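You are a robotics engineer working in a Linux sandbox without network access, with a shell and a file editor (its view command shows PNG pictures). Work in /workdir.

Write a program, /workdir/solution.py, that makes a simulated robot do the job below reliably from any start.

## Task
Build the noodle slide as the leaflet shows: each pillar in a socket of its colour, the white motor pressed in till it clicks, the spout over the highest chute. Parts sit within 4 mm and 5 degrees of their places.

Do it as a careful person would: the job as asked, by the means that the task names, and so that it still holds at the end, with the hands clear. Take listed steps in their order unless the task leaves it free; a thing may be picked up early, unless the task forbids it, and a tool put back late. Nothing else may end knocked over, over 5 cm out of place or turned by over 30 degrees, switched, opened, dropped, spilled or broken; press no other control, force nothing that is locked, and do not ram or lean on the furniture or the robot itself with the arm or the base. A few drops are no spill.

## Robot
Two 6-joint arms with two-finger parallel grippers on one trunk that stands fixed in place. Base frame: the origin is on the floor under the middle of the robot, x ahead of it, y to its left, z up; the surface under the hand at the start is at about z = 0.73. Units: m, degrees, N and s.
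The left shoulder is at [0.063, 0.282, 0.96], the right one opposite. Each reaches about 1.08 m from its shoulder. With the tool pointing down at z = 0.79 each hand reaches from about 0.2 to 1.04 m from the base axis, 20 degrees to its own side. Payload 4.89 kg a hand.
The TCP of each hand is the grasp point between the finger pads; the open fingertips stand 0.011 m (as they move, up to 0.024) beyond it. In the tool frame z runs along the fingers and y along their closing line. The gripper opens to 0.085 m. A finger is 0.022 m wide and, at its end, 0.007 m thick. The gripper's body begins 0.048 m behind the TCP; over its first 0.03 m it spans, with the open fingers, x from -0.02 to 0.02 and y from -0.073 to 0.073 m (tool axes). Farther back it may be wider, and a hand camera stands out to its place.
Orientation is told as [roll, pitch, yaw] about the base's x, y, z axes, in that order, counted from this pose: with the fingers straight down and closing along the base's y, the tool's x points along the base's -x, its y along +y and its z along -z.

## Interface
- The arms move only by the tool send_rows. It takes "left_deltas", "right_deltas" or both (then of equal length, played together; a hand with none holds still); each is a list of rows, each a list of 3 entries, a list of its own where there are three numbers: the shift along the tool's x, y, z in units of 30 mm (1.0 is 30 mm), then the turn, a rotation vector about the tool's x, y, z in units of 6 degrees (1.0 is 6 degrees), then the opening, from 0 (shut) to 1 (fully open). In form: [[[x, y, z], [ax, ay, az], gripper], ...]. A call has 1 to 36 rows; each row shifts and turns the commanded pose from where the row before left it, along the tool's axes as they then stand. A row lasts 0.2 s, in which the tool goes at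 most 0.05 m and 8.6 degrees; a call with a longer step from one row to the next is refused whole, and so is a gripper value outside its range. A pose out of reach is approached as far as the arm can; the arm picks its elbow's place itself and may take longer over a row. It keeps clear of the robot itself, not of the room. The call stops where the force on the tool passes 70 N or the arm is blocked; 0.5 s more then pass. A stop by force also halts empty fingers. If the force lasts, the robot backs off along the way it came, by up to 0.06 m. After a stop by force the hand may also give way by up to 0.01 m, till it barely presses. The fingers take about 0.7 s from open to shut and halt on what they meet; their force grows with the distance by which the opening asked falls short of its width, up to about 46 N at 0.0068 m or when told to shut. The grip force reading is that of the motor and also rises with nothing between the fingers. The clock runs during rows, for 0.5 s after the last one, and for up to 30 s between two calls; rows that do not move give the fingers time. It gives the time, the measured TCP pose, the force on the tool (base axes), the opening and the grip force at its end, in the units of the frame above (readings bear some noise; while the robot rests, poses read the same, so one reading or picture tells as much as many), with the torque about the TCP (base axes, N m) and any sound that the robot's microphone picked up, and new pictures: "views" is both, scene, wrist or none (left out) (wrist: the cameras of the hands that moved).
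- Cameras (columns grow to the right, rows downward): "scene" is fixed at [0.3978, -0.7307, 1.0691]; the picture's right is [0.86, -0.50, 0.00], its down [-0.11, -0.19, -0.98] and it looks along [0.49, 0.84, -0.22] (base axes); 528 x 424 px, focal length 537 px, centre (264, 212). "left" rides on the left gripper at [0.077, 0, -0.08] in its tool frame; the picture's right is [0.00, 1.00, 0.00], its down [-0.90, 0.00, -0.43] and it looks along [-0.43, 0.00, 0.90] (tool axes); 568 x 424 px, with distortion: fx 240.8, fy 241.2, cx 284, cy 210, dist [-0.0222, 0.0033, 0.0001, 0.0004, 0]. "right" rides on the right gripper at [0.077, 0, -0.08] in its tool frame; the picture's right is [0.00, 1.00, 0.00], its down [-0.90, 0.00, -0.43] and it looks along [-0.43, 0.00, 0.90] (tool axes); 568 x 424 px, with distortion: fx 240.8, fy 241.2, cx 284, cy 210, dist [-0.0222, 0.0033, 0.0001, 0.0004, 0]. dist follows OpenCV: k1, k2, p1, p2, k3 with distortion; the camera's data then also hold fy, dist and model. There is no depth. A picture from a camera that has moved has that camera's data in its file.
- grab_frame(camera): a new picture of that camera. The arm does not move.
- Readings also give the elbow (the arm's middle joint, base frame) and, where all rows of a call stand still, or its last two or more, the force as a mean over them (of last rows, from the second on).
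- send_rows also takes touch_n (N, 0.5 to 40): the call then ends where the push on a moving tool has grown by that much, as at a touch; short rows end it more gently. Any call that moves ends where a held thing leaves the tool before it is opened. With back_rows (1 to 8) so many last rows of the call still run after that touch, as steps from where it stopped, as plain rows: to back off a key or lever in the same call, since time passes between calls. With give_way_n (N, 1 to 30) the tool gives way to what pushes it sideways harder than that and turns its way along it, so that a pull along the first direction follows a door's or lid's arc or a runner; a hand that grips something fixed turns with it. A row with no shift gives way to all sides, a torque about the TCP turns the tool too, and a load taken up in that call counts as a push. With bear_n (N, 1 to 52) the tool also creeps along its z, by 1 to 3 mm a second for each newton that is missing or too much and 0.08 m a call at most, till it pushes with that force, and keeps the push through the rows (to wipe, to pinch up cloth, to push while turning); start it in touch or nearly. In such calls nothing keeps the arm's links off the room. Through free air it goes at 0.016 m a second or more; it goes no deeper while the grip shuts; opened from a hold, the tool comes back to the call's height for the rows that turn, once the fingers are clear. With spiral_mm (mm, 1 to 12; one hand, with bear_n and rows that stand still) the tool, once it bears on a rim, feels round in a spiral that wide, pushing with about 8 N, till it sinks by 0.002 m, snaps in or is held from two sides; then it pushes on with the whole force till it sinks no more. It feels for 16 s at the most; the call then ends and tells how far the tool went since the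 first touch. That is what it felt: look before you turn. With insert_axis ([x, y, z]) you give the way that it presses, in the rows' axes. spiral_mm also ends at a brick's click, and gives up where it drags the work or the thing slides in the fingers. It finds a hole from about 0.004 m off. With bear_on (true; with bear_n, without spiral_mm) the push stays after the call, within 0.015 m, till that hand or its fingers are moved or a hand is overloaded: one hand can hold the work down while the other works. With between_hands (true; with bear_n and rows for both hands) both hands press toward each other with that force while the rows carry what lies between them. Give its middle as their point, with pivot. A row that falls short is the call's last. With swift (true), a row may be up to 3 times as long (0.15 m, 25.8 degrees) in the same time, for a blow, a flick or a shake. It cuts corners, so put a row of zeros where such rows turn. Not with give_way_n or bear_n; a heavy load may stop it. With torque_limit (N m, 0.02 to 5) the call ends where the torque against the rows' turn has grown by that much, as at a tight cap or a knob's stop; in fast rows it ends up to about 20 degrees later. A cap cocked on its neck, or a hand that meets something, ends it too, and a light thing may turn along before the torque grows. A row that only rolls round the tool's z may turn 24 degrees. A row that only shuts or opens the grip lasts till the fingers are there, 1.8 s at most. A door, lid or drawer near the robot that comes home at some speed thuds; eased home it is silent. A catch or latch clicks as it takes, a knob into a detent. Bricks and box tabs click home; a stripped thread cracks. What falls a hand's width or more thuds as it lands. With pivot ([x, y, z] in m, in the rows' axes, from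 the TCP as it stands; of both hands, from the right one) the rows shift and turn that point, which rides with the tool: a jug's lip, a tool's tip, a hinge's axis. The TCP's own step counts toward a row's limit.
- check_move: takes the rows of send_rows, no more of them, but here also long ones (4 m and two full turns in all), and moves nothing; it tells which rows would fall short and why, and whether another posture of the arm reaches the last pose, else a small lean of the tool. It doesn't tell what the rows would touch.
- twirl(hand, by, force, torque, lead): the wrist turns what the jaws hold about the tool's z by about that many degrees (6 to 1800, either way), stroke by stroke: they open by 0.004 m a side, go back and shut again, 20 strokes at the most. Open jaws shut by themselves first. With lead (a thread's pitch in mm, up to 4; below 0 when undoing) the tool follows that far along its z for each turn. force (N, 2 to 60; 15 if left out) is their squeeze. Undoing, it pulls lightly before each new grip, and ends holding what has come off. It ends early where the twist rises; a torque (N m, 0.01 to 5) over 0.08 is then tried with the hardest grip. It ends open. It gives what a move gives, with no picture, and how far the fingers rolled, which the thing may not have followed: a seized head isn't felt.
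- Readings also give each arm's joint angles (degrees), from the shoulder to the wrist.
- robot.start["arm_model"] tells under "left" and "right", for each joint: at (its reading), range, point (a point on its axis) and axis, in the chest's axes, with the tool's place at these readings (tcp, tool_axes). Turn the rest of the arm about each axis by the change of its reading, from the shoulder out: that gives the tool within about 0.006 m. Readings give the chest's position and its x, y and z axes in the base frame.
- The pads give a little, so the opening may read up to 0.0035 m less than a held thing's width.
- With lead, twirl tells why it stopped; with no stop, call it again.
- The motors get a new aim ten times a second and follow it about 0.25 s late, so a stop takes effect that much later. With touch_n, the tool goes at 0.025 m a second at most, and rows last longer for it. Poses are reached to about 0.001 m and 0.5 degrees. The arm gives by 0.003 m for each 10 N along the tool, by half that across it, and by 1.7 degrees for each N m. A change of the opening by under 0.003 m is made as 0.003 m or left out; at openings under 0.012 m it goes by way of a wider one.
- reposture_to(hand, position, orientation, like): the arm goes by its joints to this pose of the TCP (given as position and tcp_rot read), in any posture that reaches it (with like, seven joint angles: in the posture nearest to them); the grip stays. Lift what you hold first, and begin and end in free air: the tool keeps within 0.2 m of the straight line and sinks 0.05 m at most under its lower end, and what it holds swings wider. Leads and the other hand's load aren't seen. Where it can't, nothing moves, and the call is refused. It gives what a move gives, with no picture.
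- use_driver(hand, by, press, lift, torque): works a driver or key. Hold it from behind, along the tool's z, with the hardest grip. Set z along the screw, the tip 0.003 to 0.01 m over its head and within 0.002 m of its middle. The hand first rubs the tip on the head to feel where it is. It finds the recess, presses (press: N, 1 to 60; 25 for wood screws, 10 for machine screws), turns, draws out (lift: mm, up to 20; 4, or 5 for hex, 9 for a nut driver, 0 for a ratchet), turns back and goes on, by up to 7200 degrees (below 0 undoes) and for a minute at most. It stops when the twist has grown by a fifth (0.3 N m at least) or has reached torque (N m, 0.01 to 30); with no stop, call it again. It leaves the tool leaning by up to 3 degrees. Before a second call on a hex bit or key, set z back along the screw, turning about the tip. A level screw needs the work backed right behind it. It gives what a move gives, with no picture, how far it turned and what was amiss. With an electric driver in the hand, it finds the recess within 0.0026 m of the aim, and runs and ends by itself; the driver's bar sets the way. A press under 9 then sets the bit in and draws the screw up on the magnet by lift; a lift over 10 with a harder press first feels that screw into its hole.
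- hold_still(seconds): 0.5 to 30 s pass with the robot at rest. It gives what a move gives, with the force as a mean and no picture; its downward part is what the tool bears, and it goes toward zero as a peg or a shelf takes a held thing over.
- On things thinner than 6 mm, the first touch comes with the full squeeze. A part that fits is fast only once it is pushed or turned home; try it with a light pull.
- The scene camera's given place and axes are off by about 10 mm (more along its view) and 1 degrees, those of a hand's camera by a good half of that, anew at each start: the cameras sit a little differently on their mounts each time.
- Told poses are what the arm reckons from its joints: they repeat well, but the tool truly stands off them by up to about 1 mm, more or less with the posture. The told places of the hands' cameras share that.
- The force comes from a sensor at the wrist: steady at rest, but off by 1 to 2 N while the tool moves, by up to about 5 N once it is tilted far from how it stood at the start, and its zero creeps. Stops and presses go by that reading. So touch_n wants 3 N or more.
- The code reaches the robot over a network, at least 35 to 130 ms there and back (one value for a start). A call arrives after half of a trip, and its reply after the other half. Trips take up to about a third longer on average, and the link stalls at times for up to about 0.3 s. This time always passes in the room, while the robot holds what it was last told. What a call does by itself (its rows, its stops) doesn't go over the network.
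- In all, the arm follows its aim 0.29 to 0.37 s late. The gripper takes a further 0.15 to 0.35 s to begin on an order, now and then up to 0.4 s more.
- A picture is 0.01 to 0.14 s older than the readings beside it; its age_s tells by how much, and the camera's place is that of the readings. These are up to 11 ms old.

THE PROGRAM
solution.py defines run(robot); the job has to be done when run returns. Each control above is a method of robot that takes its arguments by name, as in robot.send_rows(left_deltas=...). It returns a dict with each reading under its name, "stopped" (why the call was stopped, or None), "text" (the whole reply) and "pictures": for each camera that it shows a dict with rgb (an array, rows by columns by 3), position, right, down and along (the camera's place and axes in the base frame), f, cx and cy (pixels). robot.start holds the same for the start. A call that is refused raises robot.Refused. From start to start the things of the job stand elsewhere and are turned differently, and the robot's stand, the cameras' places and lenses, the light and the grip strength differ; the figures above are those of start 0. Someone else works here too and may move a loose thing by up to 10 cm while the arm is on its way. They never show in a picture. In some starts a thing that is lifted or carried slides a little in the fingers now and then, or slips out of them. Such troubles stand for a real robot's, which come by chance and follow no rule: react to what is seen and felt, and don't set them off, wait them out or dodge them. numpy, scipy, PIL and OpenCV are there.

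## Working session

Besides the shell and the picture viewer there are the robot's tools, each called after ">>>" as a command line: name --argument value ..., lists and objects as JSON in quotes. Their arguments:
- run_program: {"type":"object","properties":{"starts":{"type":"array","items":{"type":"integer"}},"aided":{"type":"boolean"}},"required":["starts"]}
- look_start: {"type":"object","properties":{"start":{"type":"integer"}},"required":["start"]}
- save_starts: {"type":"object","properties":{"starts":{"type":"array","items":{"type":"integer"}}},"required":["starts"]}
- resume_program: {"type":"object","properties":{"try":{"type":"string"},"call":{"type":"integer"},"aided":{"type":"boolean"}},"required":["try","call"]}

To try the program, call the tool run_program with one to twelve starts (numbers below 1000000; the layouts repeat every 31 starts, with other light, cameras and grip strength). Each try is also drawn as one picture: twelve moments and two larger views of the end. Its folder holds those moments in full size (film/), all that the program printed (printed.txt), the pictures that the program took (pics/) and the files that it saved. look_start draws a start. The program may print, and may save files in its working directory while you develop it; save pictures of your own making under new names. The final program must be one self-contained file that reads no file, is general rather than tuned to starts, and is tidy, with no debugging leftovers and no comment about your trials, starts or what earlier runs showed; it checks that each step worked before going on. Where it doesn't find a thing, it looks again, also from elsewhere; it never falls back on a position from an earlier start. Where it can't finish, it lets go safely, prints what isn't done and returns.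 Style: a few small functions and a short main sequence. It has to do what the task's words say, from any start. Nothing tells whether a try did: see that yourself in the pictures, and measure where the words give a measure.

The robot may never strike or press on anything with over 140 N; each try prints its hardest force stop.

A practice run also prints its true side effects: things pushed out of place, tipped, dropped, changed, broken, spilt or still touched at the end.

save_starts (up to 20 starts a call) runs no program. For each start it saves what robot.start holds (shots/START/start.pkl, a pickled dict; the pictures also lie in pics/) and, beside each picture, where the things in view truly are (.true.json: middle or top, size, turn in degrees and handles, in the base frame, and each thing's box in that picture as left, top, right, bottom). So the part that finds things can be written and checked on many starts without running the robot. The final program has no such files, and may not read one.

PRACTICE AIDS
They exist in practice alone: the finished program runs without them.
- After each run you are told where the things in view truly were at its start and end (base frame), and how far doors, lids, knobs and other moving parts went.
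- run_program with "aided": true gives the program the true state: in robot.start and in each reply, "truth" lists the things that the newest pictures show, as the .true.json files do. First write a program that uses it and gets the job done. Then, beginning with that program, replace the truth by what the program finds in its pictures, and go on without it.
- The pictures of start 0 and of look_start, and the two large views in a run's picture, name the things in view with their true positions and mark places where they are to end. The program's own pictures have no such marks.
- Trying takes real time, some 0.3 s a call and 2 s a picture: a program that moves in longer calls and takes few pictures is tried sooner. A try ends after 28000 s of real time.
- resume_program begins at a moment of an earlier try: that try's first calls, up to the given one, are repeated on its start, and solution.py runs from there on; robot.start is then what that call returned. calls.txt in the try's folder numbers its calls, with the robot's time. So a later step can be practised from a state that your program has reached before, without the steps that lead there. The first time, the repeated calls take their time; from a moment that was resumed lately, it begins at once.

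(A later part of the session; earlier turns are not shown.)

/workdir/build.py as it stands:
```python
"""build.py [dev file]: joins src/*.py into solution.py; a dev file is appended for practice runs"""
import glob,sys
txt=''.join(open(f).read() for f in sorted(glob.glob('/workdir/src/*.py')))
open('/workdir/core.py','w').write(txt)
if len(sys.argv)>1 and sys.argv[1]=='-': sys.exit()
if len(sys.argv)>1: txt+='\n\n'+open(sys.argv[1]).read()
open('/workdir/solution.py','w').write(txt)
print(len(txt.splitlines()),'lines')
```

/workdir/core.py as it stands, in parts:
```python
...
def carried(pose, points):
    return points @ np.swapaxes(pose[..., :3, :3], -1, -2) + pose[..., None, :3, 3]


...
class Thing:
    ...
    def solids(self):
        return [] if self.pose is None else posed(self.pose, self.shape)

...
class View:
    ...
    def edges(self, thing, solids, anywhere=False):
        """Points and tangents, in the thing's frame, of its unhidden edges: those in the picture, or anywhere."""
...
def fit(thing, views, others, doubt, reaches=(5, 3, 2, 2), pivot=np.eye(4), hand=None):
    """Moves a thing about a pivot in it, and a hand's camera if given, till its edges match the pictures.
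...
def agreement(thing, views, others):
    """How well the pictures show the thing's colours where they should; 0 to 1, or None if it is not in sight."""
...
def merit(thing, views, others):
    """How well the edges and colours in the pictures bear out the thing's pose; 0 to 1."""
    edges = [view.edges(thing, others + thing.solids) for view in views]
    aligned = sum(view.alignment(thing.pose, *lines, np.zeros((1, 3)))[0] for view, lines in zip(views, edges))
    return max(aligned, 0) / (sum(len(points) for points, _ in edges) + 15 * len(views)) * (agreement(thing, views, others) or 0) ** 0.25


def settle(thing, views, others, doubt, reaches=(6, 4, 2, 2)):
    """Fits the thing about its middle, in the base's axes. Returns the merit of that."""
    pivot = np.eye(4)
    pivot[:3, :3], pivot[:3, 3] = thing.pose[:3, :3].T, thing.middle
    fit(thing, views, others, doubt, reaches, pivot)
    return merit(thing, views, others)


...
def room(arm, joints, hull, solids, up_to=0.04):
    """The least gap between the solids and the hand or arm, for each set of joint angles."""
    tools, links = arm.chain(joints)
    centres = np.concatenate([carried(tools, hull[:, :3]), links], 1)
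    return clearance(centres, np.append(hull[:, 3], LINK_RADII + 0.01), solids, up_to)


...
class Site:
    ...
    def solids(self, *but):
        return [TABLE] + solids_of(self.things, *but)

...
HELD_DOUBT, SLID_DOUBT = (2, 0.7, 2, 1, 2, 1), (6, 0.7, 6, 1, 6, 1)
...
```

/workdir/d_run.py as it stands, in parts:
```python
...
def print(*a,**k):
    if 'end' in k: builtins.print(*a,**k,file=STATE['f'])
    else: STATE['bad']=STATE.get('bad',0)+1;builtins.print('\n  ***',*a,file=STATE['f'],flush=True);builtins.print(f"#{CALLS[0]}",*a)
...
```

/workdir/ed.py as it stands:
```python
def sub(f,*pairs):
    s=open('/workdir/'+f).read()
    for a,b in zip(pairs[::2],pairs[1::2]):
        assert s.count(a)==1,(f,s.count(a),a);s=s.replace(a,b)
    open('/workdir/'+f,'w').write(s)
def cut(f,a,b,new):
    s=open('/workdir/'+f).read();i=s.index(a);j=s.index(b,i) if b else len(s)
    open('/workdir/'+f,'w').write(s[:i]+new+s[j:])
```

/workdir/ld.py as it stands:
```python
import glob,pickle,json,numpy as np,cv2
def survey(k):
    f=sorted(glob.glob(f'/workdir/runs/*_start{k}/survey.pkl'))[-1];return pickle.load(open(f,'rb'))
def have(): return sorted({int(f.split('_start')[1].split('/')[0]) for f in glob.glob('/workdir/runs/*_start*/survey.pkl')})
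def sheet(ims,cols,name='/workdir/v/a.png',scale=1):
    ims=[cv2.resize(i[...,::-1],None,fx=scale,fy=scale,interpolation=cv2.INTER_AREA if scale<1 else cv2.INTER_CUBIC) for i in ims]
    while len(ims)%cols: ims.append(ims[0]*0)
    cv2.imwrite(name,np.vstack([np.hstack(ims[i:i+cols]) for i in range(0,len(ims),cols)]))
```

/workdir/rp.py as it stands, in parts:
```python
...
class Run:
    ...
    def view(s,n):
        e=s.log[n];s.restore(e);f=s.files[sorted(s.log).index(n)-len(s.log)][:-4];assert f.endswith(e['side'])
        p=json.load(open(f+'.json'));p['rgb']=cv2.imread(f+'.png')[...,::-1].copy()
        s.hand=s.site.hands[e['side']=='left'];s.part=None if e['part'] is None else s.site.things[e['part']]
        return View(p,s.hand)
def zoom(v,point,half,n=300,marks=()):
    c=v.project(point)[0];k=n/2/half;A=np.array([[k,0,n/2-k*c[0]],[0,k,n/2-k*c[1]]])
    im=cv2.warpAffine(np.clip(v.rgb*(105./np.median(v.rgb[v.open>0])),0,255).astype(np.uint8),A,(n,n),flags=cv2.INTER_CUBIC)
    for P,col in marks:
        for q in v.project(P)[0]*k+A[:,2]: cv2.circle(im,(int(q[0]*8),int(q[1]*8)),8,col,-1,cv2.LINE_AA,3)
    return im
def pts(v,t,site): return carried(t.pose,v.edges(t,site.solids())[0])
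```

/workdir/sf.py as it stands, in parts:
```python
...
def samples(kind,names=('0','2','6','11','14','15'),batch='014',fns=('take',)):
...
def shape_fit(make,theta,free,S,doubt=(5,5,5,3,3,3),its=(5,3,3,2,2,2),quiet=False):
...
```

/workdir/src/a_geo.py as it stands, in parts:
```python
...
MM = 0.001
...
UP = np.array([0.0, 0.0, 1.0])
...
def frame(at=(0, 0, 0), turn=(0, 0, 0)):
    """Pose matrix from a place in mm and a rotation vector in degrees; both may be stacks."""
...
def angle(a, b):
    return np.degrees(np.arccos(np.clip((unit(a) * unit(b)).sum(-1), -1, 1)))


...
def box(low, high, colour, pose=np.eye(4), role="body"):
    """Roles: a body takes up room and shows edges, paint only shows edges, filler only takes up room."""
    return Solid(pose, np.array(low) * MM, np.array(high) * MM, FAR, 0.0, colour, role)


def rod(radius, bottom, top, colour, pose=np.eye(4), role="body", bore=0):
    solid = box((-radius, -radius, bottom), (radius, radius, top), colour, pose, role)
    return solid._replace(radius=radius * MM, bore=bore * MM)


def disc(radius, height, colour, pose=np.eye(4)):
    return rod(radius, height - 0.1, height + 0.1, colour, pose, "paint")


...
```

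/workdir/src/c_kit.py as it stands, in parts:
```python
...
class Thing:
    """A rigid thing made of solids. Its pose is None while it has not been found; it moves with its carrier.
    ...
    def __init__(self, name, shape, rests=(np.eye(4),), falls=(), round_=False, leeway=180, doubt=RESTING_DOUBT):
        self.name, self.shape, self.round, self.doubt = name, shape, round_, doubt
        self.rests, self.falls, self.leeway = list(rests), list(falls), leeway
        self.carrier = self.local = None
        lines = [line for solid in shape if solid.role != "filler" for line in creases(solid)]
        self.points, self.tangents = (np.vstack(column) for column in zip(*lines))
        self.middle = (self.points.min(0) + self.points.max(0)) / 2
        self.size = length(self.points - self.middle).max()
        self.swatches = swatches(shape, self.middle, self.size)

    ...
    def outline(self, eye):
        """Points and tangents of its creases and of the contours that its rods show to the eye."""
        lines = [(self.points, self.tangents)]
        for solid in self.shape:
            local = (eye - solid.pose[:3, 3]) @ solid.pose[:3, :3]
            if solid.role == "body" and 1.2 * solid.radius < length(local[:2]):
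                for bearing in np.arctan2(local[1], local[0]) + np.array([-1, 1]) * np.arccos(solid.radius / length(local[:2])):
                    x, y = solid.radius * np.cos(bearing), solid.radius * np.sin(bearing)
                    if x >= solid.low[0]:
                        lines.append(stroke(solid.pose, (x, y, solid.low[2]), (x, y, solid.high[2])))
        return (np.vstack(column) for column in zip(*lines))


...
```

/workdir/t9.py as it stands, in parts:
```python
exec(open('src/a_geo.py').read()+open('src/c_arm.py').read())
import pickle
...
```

View /workdir/v/a.png

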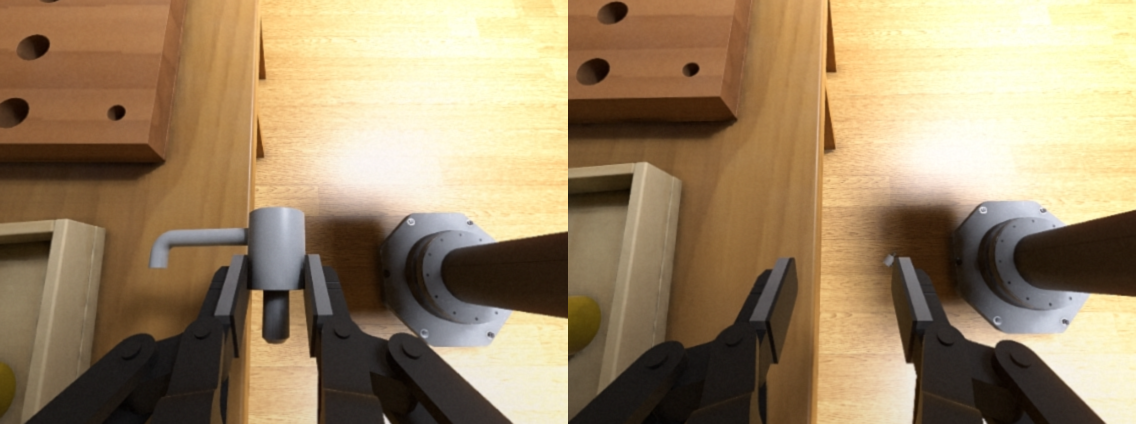

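```bash
cd /workdir; cat > t32.py <<'EOF'
from rp import *
ims=[]
for name,n,half in(('0',350,80),('0',355,80),('0',394,80),('2',417,50),('2',482,50),('2',486,80),('2',491,80),('2',501,50),('0',400,80),('0',484,100),('0',68,90),('0',49,90)):
    R=Run('015_start'+name);site=R.site;v=R.view(n);p=R.part
    if p.carrier is None: m=settle(p,[v],site.solids(p),(2,2,2,1,1,1))
    else: fit(p,[v],site.solids(p),HELD_DOUBT,(4,3,2,2),np.linalg.inv(p.local));m=merit(p,[v],site.solids(p))
    print(n,p.name,round(m,2),round(agreement(p,[v],site.solids(p)),2))
    c=p.centre if p.name!='riser' else carried(p.pose,np.array([0,0,.075]))[0]
    ims.append(zoom(v,c,half,380,[(pts(v,p,site),(255,0,255))]))
sheet(ims,4)
EOF
python t32.py
```

```text
350 riser 0.56 0.73
355 riser 0.51 0.87
394 riser 0.59 0.63
417 spout 0.43 0.51
482 spout 0.35 0.38
486 spout 0.27 0.22
491 spout 0.25 0.16
501 spout 0.24 0.14
400 spout 0.53 0.62
484 dish 0.4 0.25
68 motor 0.53 0.7
49 basket 0.53 0.45
```

View /workdir/v/a.png

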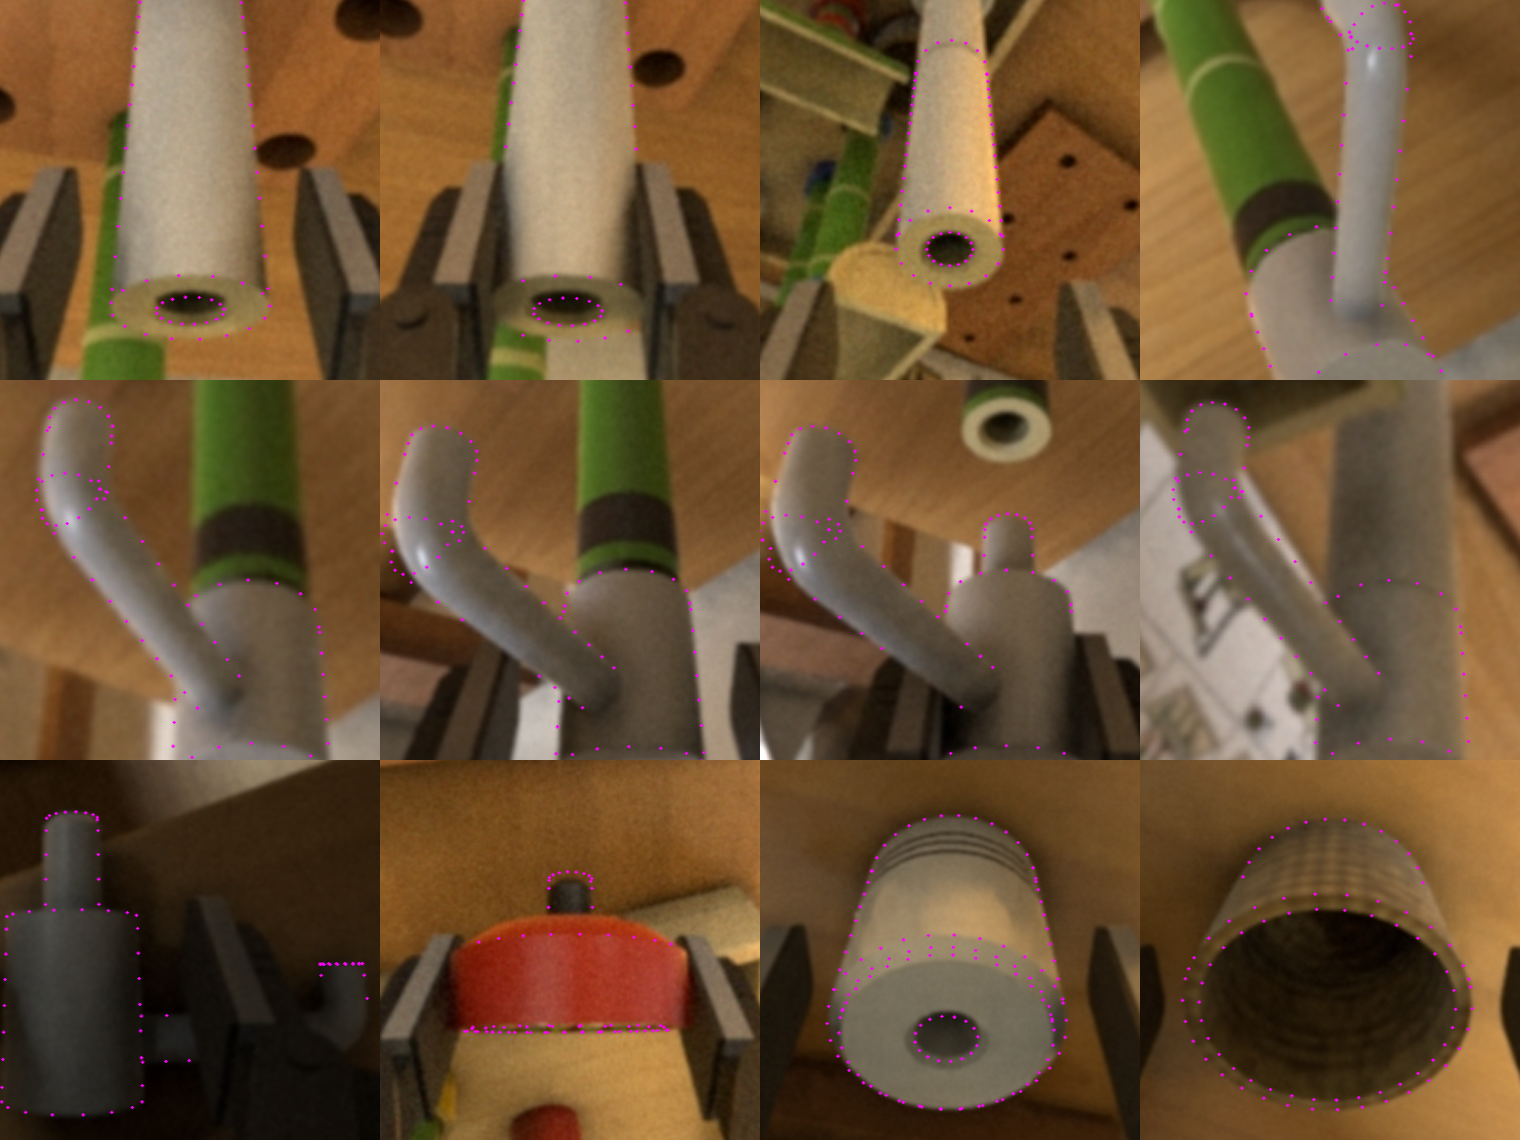

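```bash
cd /workdir; cat > /tmp/e1.py <<'EOF'
from ed import *
sub('src/a_geo.py','''    """Roles: a body takes up room and shows edges, paint only shows edges, filler only takes up room."""''','''    """Roles: a body takes up room and shows edges, a pipe shows none at its ends and filler none; paint only shows edges."""''')
sub('src/c_kit.py','if solid.role != "filler" for line','if solid.role in ("body", "paint") for line','if solid.role == "body" and 1.2','if solid.role in ("body", "pipe") and 1.2')
EOF
PYTHONPATH=. python /tmp/e1.py; python build.py -; cat > t37.py <<'EOF'
from sf import *
N=('0','2','6','11','12','14','15','29')
def spout(R=14,H=36,pr=5.8,pl=22,ar=4.4,az=25,nx=62,nz=10,nr=4.5,b=7):
    return Thing('spout',[rod(R,0,H,'white'),rod(pr,-pl,0,'white'),rod(ar,14,nx-b,'white',frame((0,0,az),(0,90,0)),'pipe'),
      rod(ar,-2.4,2.4,'white',frame((nx-.3*b,0,az-.3*b),(0,135,0)),'pipe'),rod(nr,nz,az-b,'white',frame((nx,0,0)),'pipe'),disc(nr,nz,'any',frame((nx,0,0)))])
def riser(R=14,H=100,pr=5.8,pl=22,hr=6.2,hz=99):
    return Thing('riser',[rod(R,0,H,'white',bore=0)._replace(high=np.array([R,R,H])*MM),rod(pr,-pl,0,'white'),rod(R-.1,99,H+.05,'any',role='filler'),disc(hr,hz,'any')])
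def motor(R=23,h=46.5,r=20.3,H=50,hr=6.6,hz=49.5,z0=0):
    return Thing('motor',[rod(R,z0,h,'white'),rod(r-.1,h,H-.1,'white',role='filler'),disc(r,H,'any'),disc(hr,hz,'any')])
def dish(R=27.5,z0=5.5,H=21.5,pr=5.5,pl=15,ir=24.5,iz=21.5,br=20,bz=0):
    return Thing('dish',[rod(R,z0,H,'red'),rod(br-.1,bz+.1,z0,'red',role='filler'),disc(br,bz,'any'),rod(pr,-pl,0,'any'),disc(ir,iz,'green')])
def basket(r0=25,R=29,H=40,ri=25.7,z0=.5):
    return Thing('basket',[disc(r0,z0,'any'),rod(r0-.1,0,20,'brown',role='filler'),rod(26.8,20,H-.2,'brown',role='filler'),rod(R,H-.2,H,'rim',bore=ri)])
import inspect
for kind in sys.argv[1:]:
    f=globals()[kind];th={k:v.default for k,v in inspect.signature(f).parameters.items()}
    free=dict(spout='H pr pl ar az nx nz nr R',riser='hr hz R',motor='h r hr hz R H',dish='z0 pr pl ir iz br bz R',basket='r0 ri R H')[kind].split()
    S=samples(kind,N,'015');print(kind,len(S));r=shape_fit(f,th,free,S,(5,5,5,3,3,3) if kind in('spout','dish') else (5,5,.4,.3,.3,3),quiet=True);print({k:round(v,2) for k,v in r.items()});print(*[np.r_[s[1][2,3]*1e3,angle(s[1][:3,2],UP)].round(1) for s in S])
EOF
export OMP_NUM_THREADS=1 OPENBLAS_NUM_THREADS=1; python t37.py spout motor basket > o1.txt 2>&1 & python t37.py riser dish > o2.txt 2>&1; wait; cat o1.txt o2.txt
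```

```text
spout 14
sd [0.09 0.06 0.12 0.04 0.11 0.2  0.14 0.07 0.04] [0.59 0.54 0.56 0.35 0.51 0.57 0.56 0.54 0.51 0.53 0.55 0.5  0.6  0.62]
{'R': 14.01, 'H': 35.68, 'pr': 6.25, 'pl': 20.27, 'ar': 4.55, 'az': 24.91, 'nx': 61.83, 'nz': 9.68, 'nr': 4.42, 'b': 7}
[744.9  90.4] [979.1   4.4] [744.1  90. ] [979.1   3.2] [743.9  90.3] [744.6  89.7] [978.9   3.1] [743.8  89.6] [992.7   1.8] [744.7  89.4] [744.5  90.6] [992.2   1.4] [744.1  89.5] [972.9   3.5]
motor 8
sd [0.19 0.05 4.47 4.47 0.05 0.18] [0.58 0.58 0.59 0.62 0.61 0.62 0.64 0.66]
{'R': 23.06, 'h': 45.97, 'r': 20.01, 'H': 49.28, 'hr': 6.34, 'hz': 47.88, 'z0': 0}
[731.2   0.2] [731.1   0.2] [731.    0.2] [730.8   0.1] [731.    0.1] [730.8   0.1] [731.    0.1] [730.9   0.1]
basket 8
sd [0.12 0.05 0.06 0.19] [0.54 0.45 0.52 0.49 0.55 0.44 0.5  0.46]
{'r0': 25.44, 'R': 28.92, 'H': 39.44, 'ri': 25.72, 'z0': 0.5}
[731.    0.2] [730.7   0.3] [730.3   0. ] [731.    0.3] [730.9   0. ] [730.9   0.3] [730.6   0.3] [730.8   0.3]
riser 14
sd [4.47 4.47 0.03] [0.66 0.61 0.53 0.49 0.61 0.53 0.57 0.59 0.51 0.56 0.6  0.6  0.63 0.62]
{'R': 14.1, 'H': 100, 'pr': 5.8, 'pl': 22, 'hr': 6.08, 'hz': 98.32}
[759.3   0.2] [758.9   0.1] [759.6   0.2] [759.4   0.2] [758.9   0.1] [759.4   0.5] [759.2   0.3] [759.3   0.2] [758.8   0.2] [759.1   0.2] [759.5   0.4] [759.3   0.5] [758.7   0.1] [759.1   0.4]
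dish 4
sd [0.13 0.21 0.31 0.07 0.08 0.39 0.22 0.07] [0.5  0.66 0.66 0.64]
{'R': 27.86, 'z0': 5.26, 'H': 21.5, 'pr': 5.46, 'pl': 15.52, 'ir': 25.3, 'iz': 21.38, 'br': 19.9, 'bz': -0.73}
[743.7  41.5] [745.    0.5] [745.    0.1] [744.8   0.1]
```

```bash
cd /workdir && ls && wc -l src/*.py && cat src/a_geo.py src/b_arm.py src/c_kit.py
```

```text
__pycache__
ba.py
build.py
core.py
d_run.py
d_survey.py
d_sv.py
d_truth.py
det.sh
dev.py
ed.py
geo.py
keep_012.py
keep_015.py
ld.py
mock.py
o1.txt
o2.txt
off.py
pics
pl.sh
rp.py
runs
sf.py
shots
solution.py
src
start0
stats.pkl
t1.py
t10.py
t11.py
t12.py
t13.py
t14.py
t15.py
t16.py
t17.py
t18.py
t19.py
t2.py
t20.py
t21.py
t22.py
t23.py
t24.py
t25.py
t26.py
t27.py
t28.py
t29.py
t3.py
t30.py
t31.py
t32.py
t33.py
t34.py
t35.py
t36.py
t37.py
t4.py
t5.py
t6.py
t7.py
t8.py
t9.py
v
x_all.pkl
x_all2.pkl
x_tub.pkl
  151 src/a_geo.py
   89 src/b_arm.py
  242 src/c_kit.py
  175 src/d_view.py
  169 src/e_find.py
  128 src/f_plan.py
  100 src/g_hand.py
  182 src/h_site.py
  127 src/i_work.py
  229 src/j_build.py
 1592 total
"""Builds the noodle slide of the leaflet, finding and checking every part with the hand cameras."""
import itertools
import re
from collections import namedtuple

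import cv2
import numpy as np
from scipy.sparse.csgraph import dijkstra
from scipy.spatial.transform import Rotation

MM = 0.001
FAR = 9.0
TABLE_Z = 0.73
UP = np.array([0.0, 0.0, 1.0])


class Trouble(Exception):
    """A step did not work out."""


# ---------------------------------------------------------------- frames and solids

def frame(at=(0, 0, 0), turn=(0, 0, 0)):
    """Pose matrix from a place in mm and a rotation vector in degrees; both may be stacks."""
    at, turn = np.broadcast_arrays(np.asarray(at, float), np.asarray(turn, float))
    pose = np.zeros(at.shape[:-1] + (4, 4))
    pose[..., :3, :3] = Rotation.from_rotvec(np.radians(turn).reshape(-1, 3)).as_matrix().reshape(at.shape + (3,))
    pose[..., :3, 3] = at * MM
    pose[..., 3, 3] = 1
    return pose


def spins(count):
    return frame(turn=np.outer(np.arange(count) * 360 / count, UP))


def carried(pose, points):
    return points @ np.swapaxes(pose[..., :3, :3], -1, -2) + pose[..., None, :3, 3]


def shifted(pose, by):
    pose = pose.copy()
    pose[..., :3, 3] += by
    return pose


def turn_between(a, b):
    """Rotation vector in degrees, in the axes of a, that turns a into b."""
    return np.degrees(Rotation.from_matrix(np.swapaxes(a[..., :3, :3], -1, -2) @ b[..., :3, :3]).as_rotvec())


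def length(v):
    return np.linalg.norm(v, axis=-1)


def unit(v):
    return v / (length(v)[..., None] + 1e-12)


def angle(a, b):
    return np.degrees(np.arccos(np.clip((unit(a) * unit(b)).sum(-1), -1, 1)))


Solid = namedtuple("Solid", "pose low high radius bore colour role")  # a box cut by a tube about its z


def box(low, high, colour, pose=np.eye(4), role="body"):
    """Roles: a body takes up room and shows edges, a pipe shows none at its ends and filler none; paint only shows edges."""
    return Solid(pose, np.array(low) * MM, np.array(high) * MM, FAR, 0.0, colour, role)


def rod(radius, bottom, top, colour, pose=np.eye(4), role="body", bore=0):
    solid = box((-radius, -radius, bottom), (radius, radius, top), colour, pose, role)
    return solid._replace(radius=radius * MM, bore=bore * MM)


def disc(radius, height, colour, pose=np.eye(4)):
    return rod(radius, height - 0.1, height + 0.1, colour, pose, "paint")


def posed(pose, solids):
    return [solid._replace(pose=pose @ solid.pose) for solid in solids]


def corners(solid):
    """Points whose hull is the solid."""
    if solid.radius < FAR:
        rim = np.clip(solid.radius * RING, solid.low, solid.high)[::2]
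        points = [(x, y, z) for x, y, _ in rim for z in (solid.low[2], solid.high[2])]
    else:
        points = list(itertools.product(*zip(solid.low, solid.high)))
    return carried(solid.pose, np.array(points))


def distance(points, solids, up_to=0.12):
    """How far each point is from the nearest of the solids, as far as that is under the given length."""
    flat = points.reshape(-1, 3)
    nearest, low, high = np.full(len(flat), up_to ** 2), flat.min(0) - up_to, flat.max(0) + up_to
    order = np.argsort(flat[:, 2])
    x, y, z = flat[order].T.copy()
    for solid in solids:
        middle = solid.pose[:3] @ np.append((solid.low + solid.high) / 2, 1)
        extent = abs(solid.pose[:3, :3]) @ (solid.high - solid.low) / 2
        if solid.role != "paint" and (middle - extent < high).all() and (middle + extent > low).all():
            count = np.searchsorted(z, middle[2] + extent[2] + up_to)
            near = np.flatnonzero((abs(x[:count] - middle[0]) < extent[0] + up_to) & (abs(y[:count] - middle[1]) < extent[1] + up_to))
            local = solid.pose[:3, :3].T @ (np.stack([x[near], y[near], z[near]]) - solid.pose[:3, 3:])
            out = np.maximum(np.maximum(solid.low[:, None] - local, local - solid.high[:, None]), 0) ** 2
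            beyond = np.maximum(np.sqrt(local[0] ** 2 + local[1] ** 2) - solid.radius, 0) ** 2
            nearest[order[near]] = np.minimum(nearest[order[near]], np.maximum(out[0] + out[1], beyond) + out[2])
    return np.sqrt(nearest).reshape(points.shape[:-1])


def clearance(centres, radii, solids, up_to=0.04):
    """For each set of spheres, the least gap to the solids."""
    gaps = np.full(len(centres), up_to)
    for group in (radii < 0.011, radii >= 0.011):
        if group.any() and len(centres):
            apart = distance(centres[:, group], solids, up_to + radii[group].max())
            gaps = np.minimum(gaps, (apart - radii[group]).min(1))
    return gaps


def cast(origin, rays, solids):
    """Range and index of the first solid that each ray meets (FAR where it meets none)."""
    poses, low, high, radius, bore = (np.array([solid[i] for solid in solids]) for i in range(5))
    toward = carried(poses, (low + high)[:, None] / 2)[:, 0] - origin
    grazing = np.sqrt(np.maximum(length(toward) ** 2 - length(high - low) ** 2 / 4, 0))
    which, ray = np.nonzero(toward @ rays.T >= np.where(grazing > 0, grazing, -FAR)[:, None])
    start = ((origin - poses[:, None, :3, 3]) @ poses[:, :3, :3])[which, 0]
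    way = np.einsum("ni,nij->nj", rays[ray], poses[which, :3, :3]) + 1e-12
    a, b = (low[which] - start) / way, (high[which] - start) / way
    square = (way[:, :2] ** 2).sum(1)
    middle = -(way[:, :2] * start[:, :2]).sum(1) / square
    half, hollow = (np.sqrt(np.maximum(middle ** 2 - ((start[:, :2] ** 2).sum(1) - r[which] ** 2) / square, 0)) for r in (radius, bore))
    enter = np.maximum(np.minimum(a, b).max(1), middle - half)
    enter = np.where(abs(enter - middle) < hollow, middle + hollow, enter)
    leave = np.minimum(np.maximum(a, b).min(1), middle + half)
    ranges = np.full((len(solids), len(rays)), FAR)
    ranges[which, ray] = np.where((enter < leave) & (enter > 0), enter, FAR)
    return ranges.min(0), ranges.argmin(0)


def beads(start, end, radius, spacing=None):
    """Spheres (x, y, z, radius) in a row."""
    start, end = np.array(start, float), np.array(end, float)
    count = int(np.ceil(length(end - start) / (spacing or 1.2 * radius))) + 1
    return np.c_[np.linspace(start, end, count), np.full(count, radius)]


RING = spins(32)[:, :3, 0]

# ---------------------------------------------------------------- the arm's geometry

UPPER_ARM, FOREARM, ELBOW_SIDE, WRIST_SIDE, WRIST_LINK, TOOL_LENGTH = 0.425, 0.392, 0.007, 0.134, 0.1, 0.242
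JOINT_LOW = np.radians([-60, -40, 10, -115, 22, -170])
JOINT_HIGH = np.radians([75, 105, 150, 65, 158, 170])
FULL_OPENING = 0.085
CAMERA_MOUNT = frame((77, 0, -80), (0, -25.5, 0)) @ frame(turn=(0, 0, 90))
TOOL_DOWN = frame(turn=(0, 180, 0))


def fingertip(opening):
    """How far the fingertips stand beyond the TCP."""
    return np.sqrt(0.0575 ** 2 - (opening / 2 - 0.0057) ** 2) - 0.033


def hand_hull(opening):
    """Spheres that fill the gripper with its camera, in the tool frame."""
    half, tip, share = opening / 2 / MM, fingertip(opening) / MM, opening / FULL_OPENING
    crank = (57 + 6 * share, -64 - 23 * share)
    rows = [beads((x, half + 4, tip - 3.5), (x, half + 4, tip - 35), 5, 8) for x in (-7.5, 0, 7.5)]
    rows.append(beads((0, half + 6, tip - 14), (0, half + 8, tip - 34), 7))
    for x in (-1, 1):
        rows += [beads((6 * x, half + 11, tip - 39), (7 * x, half + 25, tip - 51), 7.5),
                 beads((8 * x, half + 26, tip - 58), (8 * x, *crank), 7.5),
                 beads((13 * x, half + 7.5, tip - 45), (13 * x, 20, -70), 7.5), beads((10 * x, 5, -60), (10 * x, 16, -60), 10)]
    rows += [beads((0, 0, -82), (0, 40, -82), 20), beads((-22, 16, -103), (22, 16, -103), 16, 44)]
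    finger = np.vstack(rows)
    body = [beads((0, 0, -125), (0, 0, -285), 44, 40), beads((-40, 0, -83), (-40, 0, -106), 21),
            beads((75, 0, -92), (75, 0, -92), 25), beads((48, 0, -104), (48, 0, -104), 12)]
    return np.vstack([finger, finger * (1, -1, 1, 1), *body]) * MM


class Arm:
    """Kinematics on the elbow-up branch. Joints: pan, shoulder, elbow, wrist pitch, wrist bend, roll."""

    def __init__(self, side, start):
        self.side = side
        self.base = np.add(start["chest position"], start["arm_model"][side]["point"][0])
        self.mirror = np.array([1, -1 if side == "left" else 1, 1])

    @staticmethod
    def plane(pan):
        zero = np.zeros_like(pan)
        return np.stack([np.cos(pan), np.sin(pan), zero], -1), np.stack([-np.sin(pan), np.cos(pan), zero], -1)

    def joints(self, tool):
        """Joint angles for tool poses, with the elbow stretched where a pose is out of reach."""
        x_axis, z_axis = tool[..., :3, 0] * self.mirror, tool[..., :3, 2] * self.mirror
        wrist = (tool[..., :3, 3] - self.base) * self.mirror - TOOL_LENGTH * z_axis
        pan = np.arctan2(wrist[..., 1], wrist[..., 0]) - np.arcsin(np.minimum(WRIST_SIDE / length(wrist[..., :2]), 1))
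        ahead, inward = self.plane(pan)
        link = unit(np.cross(z_axis, inward))
        wrist = wrist - WRIST_LINK * link
        out, up = (wrist * ahead).sum(-1), wrist[..., 2]
        elbow = np.arccos(np.clip((out ** 2 + up ** 2 - UPPER_ARM ** 2 - FOREARM ** 2) / (2 * UPPER_ARM * FOREARM), -1, 1))
        shoulder = np.arctan2(out, up) - np.arctan2(FOREARM * np.sin(elbow), UPPER_ARM + FOREARM * np.cos(elbow))
        pitch = np.arctan2(-link[..., 2], (link * ahead).sum(-1))
        bend = np.radians(angle(z_axis, inward))
        roll = np.arctan2((x_axis * np.cross(link, z_axis)).sum(-1), -(x_axis * link).sum(-1))
        return np.stack([pan, shoulder, elbow, pitch, bend, roll], -1)

    @staticmethod
    def allowed(joints):
        return ((joints > JOINT_LOW) & (joints < JOINT_HIGH)).all(-1)

    def chain(self, joints):
        """Tool poses and the spheres that fill forearm and wrist."""
        pan, shoulder, elbow, pitch, bend, roll = (joints[..., i, None] for i in range(6))
        ahead, inward = self.plane(pan[..., 0])
        joint = ELBOW_SIDE * inward + UPPER_ARM * (np.sin(shoulder) * ahead + np.cos(shoulder) * UP)
        first = joint + FOREARM * (np.sin(shoulder + elbow) * ahead + np.cos(shoulder + elbow) * UP)
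        second = first + (WRIST_SIDE - ELBOW_SIDE) * inward
        link = np.cos(pitch) * ahead - np.sin(pitch) * UP
        z_axis = np.cos(bend) * inward + np.sin(bend) * np.cross(inward, link)
        x_axis = np.sin(roll) * np.cross(link, z_axis) - np.cos(roll) * link
        tool = np.zeros(joints.shape[:-1] + (4, 4))
        tool[..., :3, 0], tool[..., :3, 2] = x_axis * self.mirror, z_axis * self.mirror
        tool[..., :3, 1] = np.cross(tool[..., :3, 2], tool[..., :3, 0])
        tool[..., :3, 3] = (second + WRIST_LINK * link + TOOL_LENGTH * z_axis) * self.mirror + self.base
        tool[..., 3, 3] = 1
        links = ([joint + share * (first - joint) for share in np.linspace(0, 1, 9)]
                 + [first + step * inward for step in (-0.02, 0.045, 0.09)]
                 + [second + step * link for step in (-0.02, 0.02, 0.06)])
        return tool, np.stack(links, -2) * self.mirror + self.base


LINK_RADII = np.array([0.07, 0.06] + [0.048] * 7 + [0.05] * 6)



# ---------------------------------------------------------------- the kit (sizes in mm)

PILLAR_LENGTH = {"red": 50, "yellow": 97, "white": 144, "blue": 191, "black": 240}
SOCKETS = {"red": [(-55, -30), (-55, 40)], "yellow": [(-10, -85), (60, -85)], "white": [(115, -40), (115, 30)],
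           "blue": [(70, 85), (0, 85)], "black": [(30, 0)]}
FLOW = {"red": 90, "yellow": 180, "white": -90, "blue": 0}
MOTOR_RING, BASKET_RING, TUB_FLOOR = (-118, 85), (-55, 93), 12
RACK_TOP, CHUTE_RACK_TOP = 29, 22
RACK_HOLES = ([(x, y, 12.2) for x in (0, -152) for y in (-90, -30, 30, 90)]
              + [(-76, 90, 12.2), (-76, 30, 6), (-76, -90, 6), (-228, -90, 6), (-228, 90, 6)])
CHUTE_HOLES = [(x, y, 6) for x in (-105, -35, 35, 105) for y in (-35, 35)]
TILTS = (0, 7, 15, 22, 30, 38, 45, 60)
GRIP = np.dtype([("pose", float, (4, 4)), ("width", float), ("fee", float)])  # the tool on a part, and how poor that is
RESTING_DOUBT, LEVEL_DOUBT = (8, 8, 1, 0.5, 0.5, 6), (10, 10, 0, 0, 0, 3)  # mm along and degrees about x, y, z
TABLE = box((350, -1000, 0), (1600, 1000, TABLE_Z / MM), "board", role="filler")
TROUGH = frame((-17.5, 0, 34.4), (0, 95, 0))


class Thing:
    """A rigid thing made of solids. Its pose is None while it has not been found; it moves with its carrier.

    rests are the ways in which it may stand on the table or in a rack, falls those in which it may lie after a fall;
    leeway is how far from those it may be turned about the vertical, doubt how freely a fit may move it there."""

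    def __init__(self, name, shape, rests=(np.eye(4),), falls=(), round_=False, leeway=180, doubt=RESTING_DOUBT):
        self.name, self.shape, self.round, self.doubt = name, shape, round_, doubt
        self.rests, self.falls, self.leeway = list(rests), list(falls), leeway
        self.carrier = self.local = None
        lines = [line for solid in shape if solid.role in ("body", "paint") for line in creases(solid)]
        self.points, self.tangents = (np.vstack(column) for column in zip(*lines))
        self.middle = (self.points.min(0) + self.points.max(0)) / 2
        self.size = length(self.points - self.middle).max()
        self.swatches = swatches(shape, self.middle, self.size)

    @property
    def pose(self):
        if self.carrier is None:
            return self.local
        return None if self.carrier.pose is None else self.carrier.pose @ self.local

    @pose.setter
    def pose(self, pose):
        if pose is None:
            self.carrier = None
        self.local = pose if self.carrier is None else np.linalg.inv(self.carrier.pose) @ pose

    def ride(self, carrier):
        pose, self.carrier = self.pose, carrier
        self.pose = pose

    @property
    def centre(self):
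        return carried(self.pose, self.middle)[0]

    @property
    def solids(self):
        return [] if self.pose is None else posed(self.pose, self.shape)

    def outline(self, eye):
        """Points and tangents of its creases and of the contours that its rods show to the eye."""
        lines = [(self.points, self.tangents)]
        for solid in self.shape:
            local = (eye - solid.pose[:3, 3]) @ solid.pose[:3, :3]
            if solid.role in ("body", "pipe") and 1.2 * solid.radius < length(local[:2]):
                for bearing in np.arctan2(local[1], local[0]) + np.array([-1, 1]) * np.arccos(solid.radius / length(local[:2])):
                    x, y = solid.radius * np.cos(bearing), solid.radius * np.sin(bearing)
                    if x >= solid.low[0]:
                        lines.append(stroke(solid.pose, (x, y, solid.low[2]), (x, y, solid.high[2])))
        return (np.vstack(column) for column in zip(*lines))


class Part(Thing):
    """A thing to be built in: how deep it goes into its seat, how to grip it and how hard.

    foot is the radius of the hole that it fits, parks are the ways in which it may be set down on the table."""

    def __init__(self, name, shape, depth, grips, squeeze=FULL_OPENING, foot=None, parks=(np.eye(4),), **ways):
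        super().__init__(name, shape, **ways)
        self.depth, self.squeeze, self.foot, self.parks = depth * MM, squeeze, foot, parks
        self.seat = None
        self.hull = np.vstack([skin(solid) for solid in shape if solid.role != "paint"])
        grips = np.array(grips, GRIP)
        fitting = np.ones(len(grips), bool)
        for width, (slack, back) in itertools.product(set(grips["width"]), ((0.006, 0), (0.018, 0), (0.018, 0.015), (0.018, 0.03))):
            hull = hand_hull(width + slack) - (0, 0, back, 0)
            fitting &= (grips["width"] != width) | (clearance(carried(grips["pose"], hull[:, :3]), hull[:, 3], shape, 0.005) > 0.001)
        self.grips = grips[fitting]


def grips_about(anchor, width, tilts, insets, spins_=(0,), fee=0):
    """Grips whose fingers lean about the closing line and reach past the anchor (a pose) by the insets."""
    return [(anchor @ frame(turn=(0, 0, spin)) @ frame(turn=(0, side * tilt, 0)) @ TOOL_DOWN @ frame((0, 0, inset - fingertip(width * MM) / MM)),
             width * MM, fee + (tilt / 35) ** 2 + (side * tilt >= 45) + (max(insets) - inset) / 8)
            for spin in spins_ for tilt in tilts for side in ((-1, 1) if tilt else (1,)) for inset in insets]


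def skin(solid):
    """Small spheres all over a rod."""
    ring = np.clip(solid.radius * RING[::4], solid.low, solid.high) * (1, 1, 0)
    heights = np.linspace(solid.low[2], solid.high[2], int(np.ceil((solid.high[2] - solid.low[2]) / 0.025)) + 1)
    points = carried(solid.pose, np.vstack([ring + z * UP for z in heights]))
    return np.c_[points, np.full(len(points), MM)]


def stroke(pose, start, end):
    start, end = carried(pose, np.array([start, end]))
    count = int(np.clip(length(end - start) / 0.005, 1, 16))
    return start + np.outer((np.arange(count) + 0.5) / count, end - start), np.tile(unit(end - start), (count, 1))


def creases(solid):
    spans = [(low, high) if high - low > 0.0005 else (high,) for low, high in zip(solid.low, solid.high)]
    if solid.radius < FAR:
        ring = RING[::1 if solid.radius > 0.015 else 2]
        ring = ring[ring[:, 0] * solid.radius >= solid.low[0] - 1e-6]
        circles = [(solid.radius, z) for z in spans[2]] + [(solid.bore, solid.high[2])] * (solid.bore > 0)
        return [(carried(solid.pose, ring * radius + z * UP), np.cross(UP, ring) @ solid.pose[:3, :3].T) for radius, z in circles]
    pairs = itertools.combinations(itertools.product(*spans), 2)
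    return [stroke(solid.pose, a, b) for a, b in pairs if np.count_nonzero(np.subtract(a, b)) == 1]


def swatches(shape, middle, size):
    """Points spread over the surface of a shape: for each colour, the points and the ways from which they show."""
    dice = np.random.default_rng(0)
    hulls = [corners(solid) for solid in shape]
    aims = np.vstack([dice.dirichlet(np.full(len(hull), 0.1), 12) @ hull for hull in hulls])
    found = {}
    for way in unit(dice.normal(size=(40, 3))):
        eye = middle + (0.3 + size) * way
        rays = unit(aims + dice.normal(0, 0.001, aims.shape) - eye)
        for ray, reach, index in zip(rays, *cast(eye, rays, shape)):
            if reach < FAR and shape[index].colour not in ("any", "board"):
                found.setdefault(shape[index].colour, []).append((eye + reach * ray, way))
    return {colour: dice.permutation(np.array(rows))[:240] for colour, rows in found.items()}


def lying(height, tilt=90, spin=0):
    return frame((0, 0, height), (0, tilt, 0)) @ frame(turn=(0, 0, spin))


def make_tub():
    shape = [box((-150, -130, 0), (150, 130, TUB_FLOOR), "board", role="filler")]
    for side in (-1, 1):
        shape += [box((-4, -138, 0), (4, 138, 36), "any", frame((154 * side, 0, 0))),
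                  box((-158, -4, 0), (158, 4, 36), "any", frame((0, 134 * side, 0)))]
    rings = [(place, 17.2, 12.3, 32, colour) for colour, places in SOCKETS.items() for place in places]
    for place, outer, inner, top, colour in rings + [(MOTOR_RING, 27, 23.3, 18.5, "any"), (BASKET_RING, 30.5, 25.7, 14, "any")]:
        shape.append(rod(outer, TUB_FLOOR, top, colour, frame((*place, 0)), bore=inner))
    return Thing("tub", shape, doubt=LEVEL_DOUBT)


def make_leaflet():
    lean = frame(turn=(0, 29.5, 0))
    shape = [box((0, -212, 0), (0.2, 212, 304), "any", lean), box((2, -200, 0), (60, 200, 290), "any", lean, "filler"),
             box((-0.1, -212, 0), (0, 212, 100), "paper", lean, "filler"), box((-25, -237, -1), (15, 237, 0), "wood", role="filler"),
             box((20, -216, 0), (200, 216, 1), "any", role="filler")]
    return Thing("leaflet", shape, leeway=45)


def make_rack(name, low, high, holes):
    """A board with holes (x, y, radius)."""
    rack = Thing(name, [box(low, high, "board")] + [disc(radius, high[2], "any", frame((x, y, 0))) for x, y, radius in holes],
                 doubt=LEVEL_DOUBT)
    rack.holes = [((x, y, high[2]), radius) for x, y, radius in holes]
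    return rack


def make_pillar(colour):
    top = PILLAR_LENGTH[colour]
    shape = [rod(11.8, 0, top, "green"), rod(12, top - 18, top - 4, colour),
             rod(11.7, top - 1, top + 0.05, "cream", role="filler"), disc(6.1, top - 0.6, "any")]
    shape += [rod(12, node - 1.7, node + 2.4, "any", role="paint") for node in range(50, top - 25, 55)]
    grips = grips_about(frame((0, 0, top - 11)), 24, TILTS, (4, 10, 16))
    return Part(colour + " pillar", shape, 20, grips, foot=12.2, rests=[frame((0, 0, 2.5))], falls=[lying(12)], round_=True)


def make_riser():
    shape = [rod(14, 0, 100, "white"), rod(5.8, -22, 0, "white"), rod(13.9, 99, 100.05, "any", role="filler"), disc(6, 100, "any")]
    grips = grips_about(frame((0, 0, 88)), 28, TILTS, (4, 10, 16))
    return Part("riser", shape, 22, grips, foot=6, parks=[lying(14)], rests=[frame((0, 0, RACK_TOP))], falls=[lying(14)], round_=True)


def make_motor():
    shape = [rod(23, 0, 48, "white"), rod(20.3, 48, 50, "white"), disc(6, 50, "any")]
    grips = grips_about(frame((0, 0, 37)), 46, TILTS, (4, 9, 14))
    return Part("motor", shape, 8, grips, falls=[lying(23), lying(50, 180)], round_=True)


def make_basket():
    shape = [disc(25, 0.5, "any"), rod(24.9, 0, 20, "brown", role="filler"), rod(26.8, 20, 39.8, "brown", role="filler"),
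             rod(29, 39.8, 40, "rim", bore=25.7)]
    grips = grips_about(frame((0, 0, 37)), 58, TILTS, (7, 11, 15))
    return Part("basket", shape, 4, grips, squeeze=0.004, falls=[lying(25, 84), lying(40, 180)], round_=True)


def trough(radius, start, end, colour, role, bore=0):
    """The lower half of a rod along a chute."""
    return rod(radius, start, end, colour, TROUGH, role, bore)._replace(low=np.array([0, -radius, start]) * MM)


def make_chute():
    shape = [trough(21, -95, 95, "cream", "body", 17.4), trough(21.1, -94.9, 94.9, "green", "filler", 21),
             trough(17.4, -94, -89.6, "cream", "filler")]
    for low, high in (((-21, -95), (-17.4, 95)), ((17.4, -95), (21, 95)), ((-17.4, -94), (17.4, -89.6))):
        shape += [box((-6.3, *low), (-6.1, *high), "rim", TROUGH, "paint"), box((-6.1, *low), (0, *high), "any", TROUGH, "filler")]
    for side in (-1, 1):
        shape += [rod(9, 0, 13 - 3 * side, "green", frame((35 * side, 0, 0))), rod(5.8, -15, 0, "any", frame((35 * side, 0, 0)))]
    grips = [grip for along in (-45, 0, 45) for roll in (-18, -9, 0, 9, 18) for grip in
             grips_about(frame((along - 14, 0, 40 - 0.087 * along), (roll, 0, 0)), 42, (0, 15, 30, 45), (10, 15), (0, 180),
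                         abs(along) / 25 + (roll / 10) ** 2)]
    return Part("chute", shape, 15, grips, parks=[], rests=[frame((0, 0, CHUTE_RACK_TOP))])


def make_spout():
    shape = [rod(14, 0, 36, "white"), rod(5.8, -22, 0, "white"),
             rod(4.5, 12, 62, "white", frame((0, 0, 25), (0, 90, 0))), rod(4.5, 10, 25, "white", frame((62, 0, 0)))]
    grips = grips_about(frame((0, 0, 24)), 28, (0, 15, 30, 45), (8, 14), (0, 180))
    grips += grips_about(frame((0, 0, 24)), 28, (0, 15, 30, 45), (8, 14), (-155, -25, 25, 155), 1.2)
    for tilt, height, inset in ((40, -3, -3.5), (50, 1.5, 0), (60, 4.2, 1.5), (75, 6.3, 6), (90, 7, 9), (90, 7, 4), (110, 6, 6), (130, 6, 5)):
        grips += grips_about(frame((0, 0, height)), 28, [tilt], [inset], (-98, -82, 82, 98))
        grips += grips_about(frame((0, 0, height)), 28, [tilt], [inset], (-112, -68, 68, 112), 2)
    for side in (-1, 1):
        grips += grips_about(frame((2, 0, 7), (90 * side, 0, 0)), 58, (0, 15, 30), [7], (0, 180), 8)
    sides = [lying(14, 90, 82), lying(14, 90, -82)]
    return Part("spout", shape, 22, grips, foot=6, parks=sides, rests=[frame((0, 0, RACK_TOP))] + sides)


def make_dish():
    shape = [rod(27.5, 5.5, 21.5, "red"), rod(16, 0, 5.5, "red", role="filler"), rod(5.5, -15, 0, "any"), disc(24.5, 21.5, "green")]
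    rests = [lying(15, 41), frame((0, 0, 15)), frame((0, 0, RACK_TOP))]
    grips = grips_about(frame((0, 0, 14)), 56, TILTS, (6, 12))
    return Part("dish", shape, 15, grips, foot=6, parks=rests[:1], rests=rests, falls=[lying(22, 180)], round_=True)


def make_kit():
    """The things by kind, in the order in which they are easiest to tell apart."""
    pillars = {colour: [make_pillar(colour) for _ in SOCKETS[colour]] for colour in ("black", "blue", "white", "yellow")}
    return {"tub": [make_tub()], "leaflet": [make_leaflet()], **pillars, "dish": [make_dish()],
            "red": [make_pillar("red"), make_pillar("red")], "chute": [make_chute() for _ in FLOW],
            "riser": [make_riser(), make_riser()], "motor": [make_motor()], "basket": [make_basket()], "spout": [make_spout()]}
```

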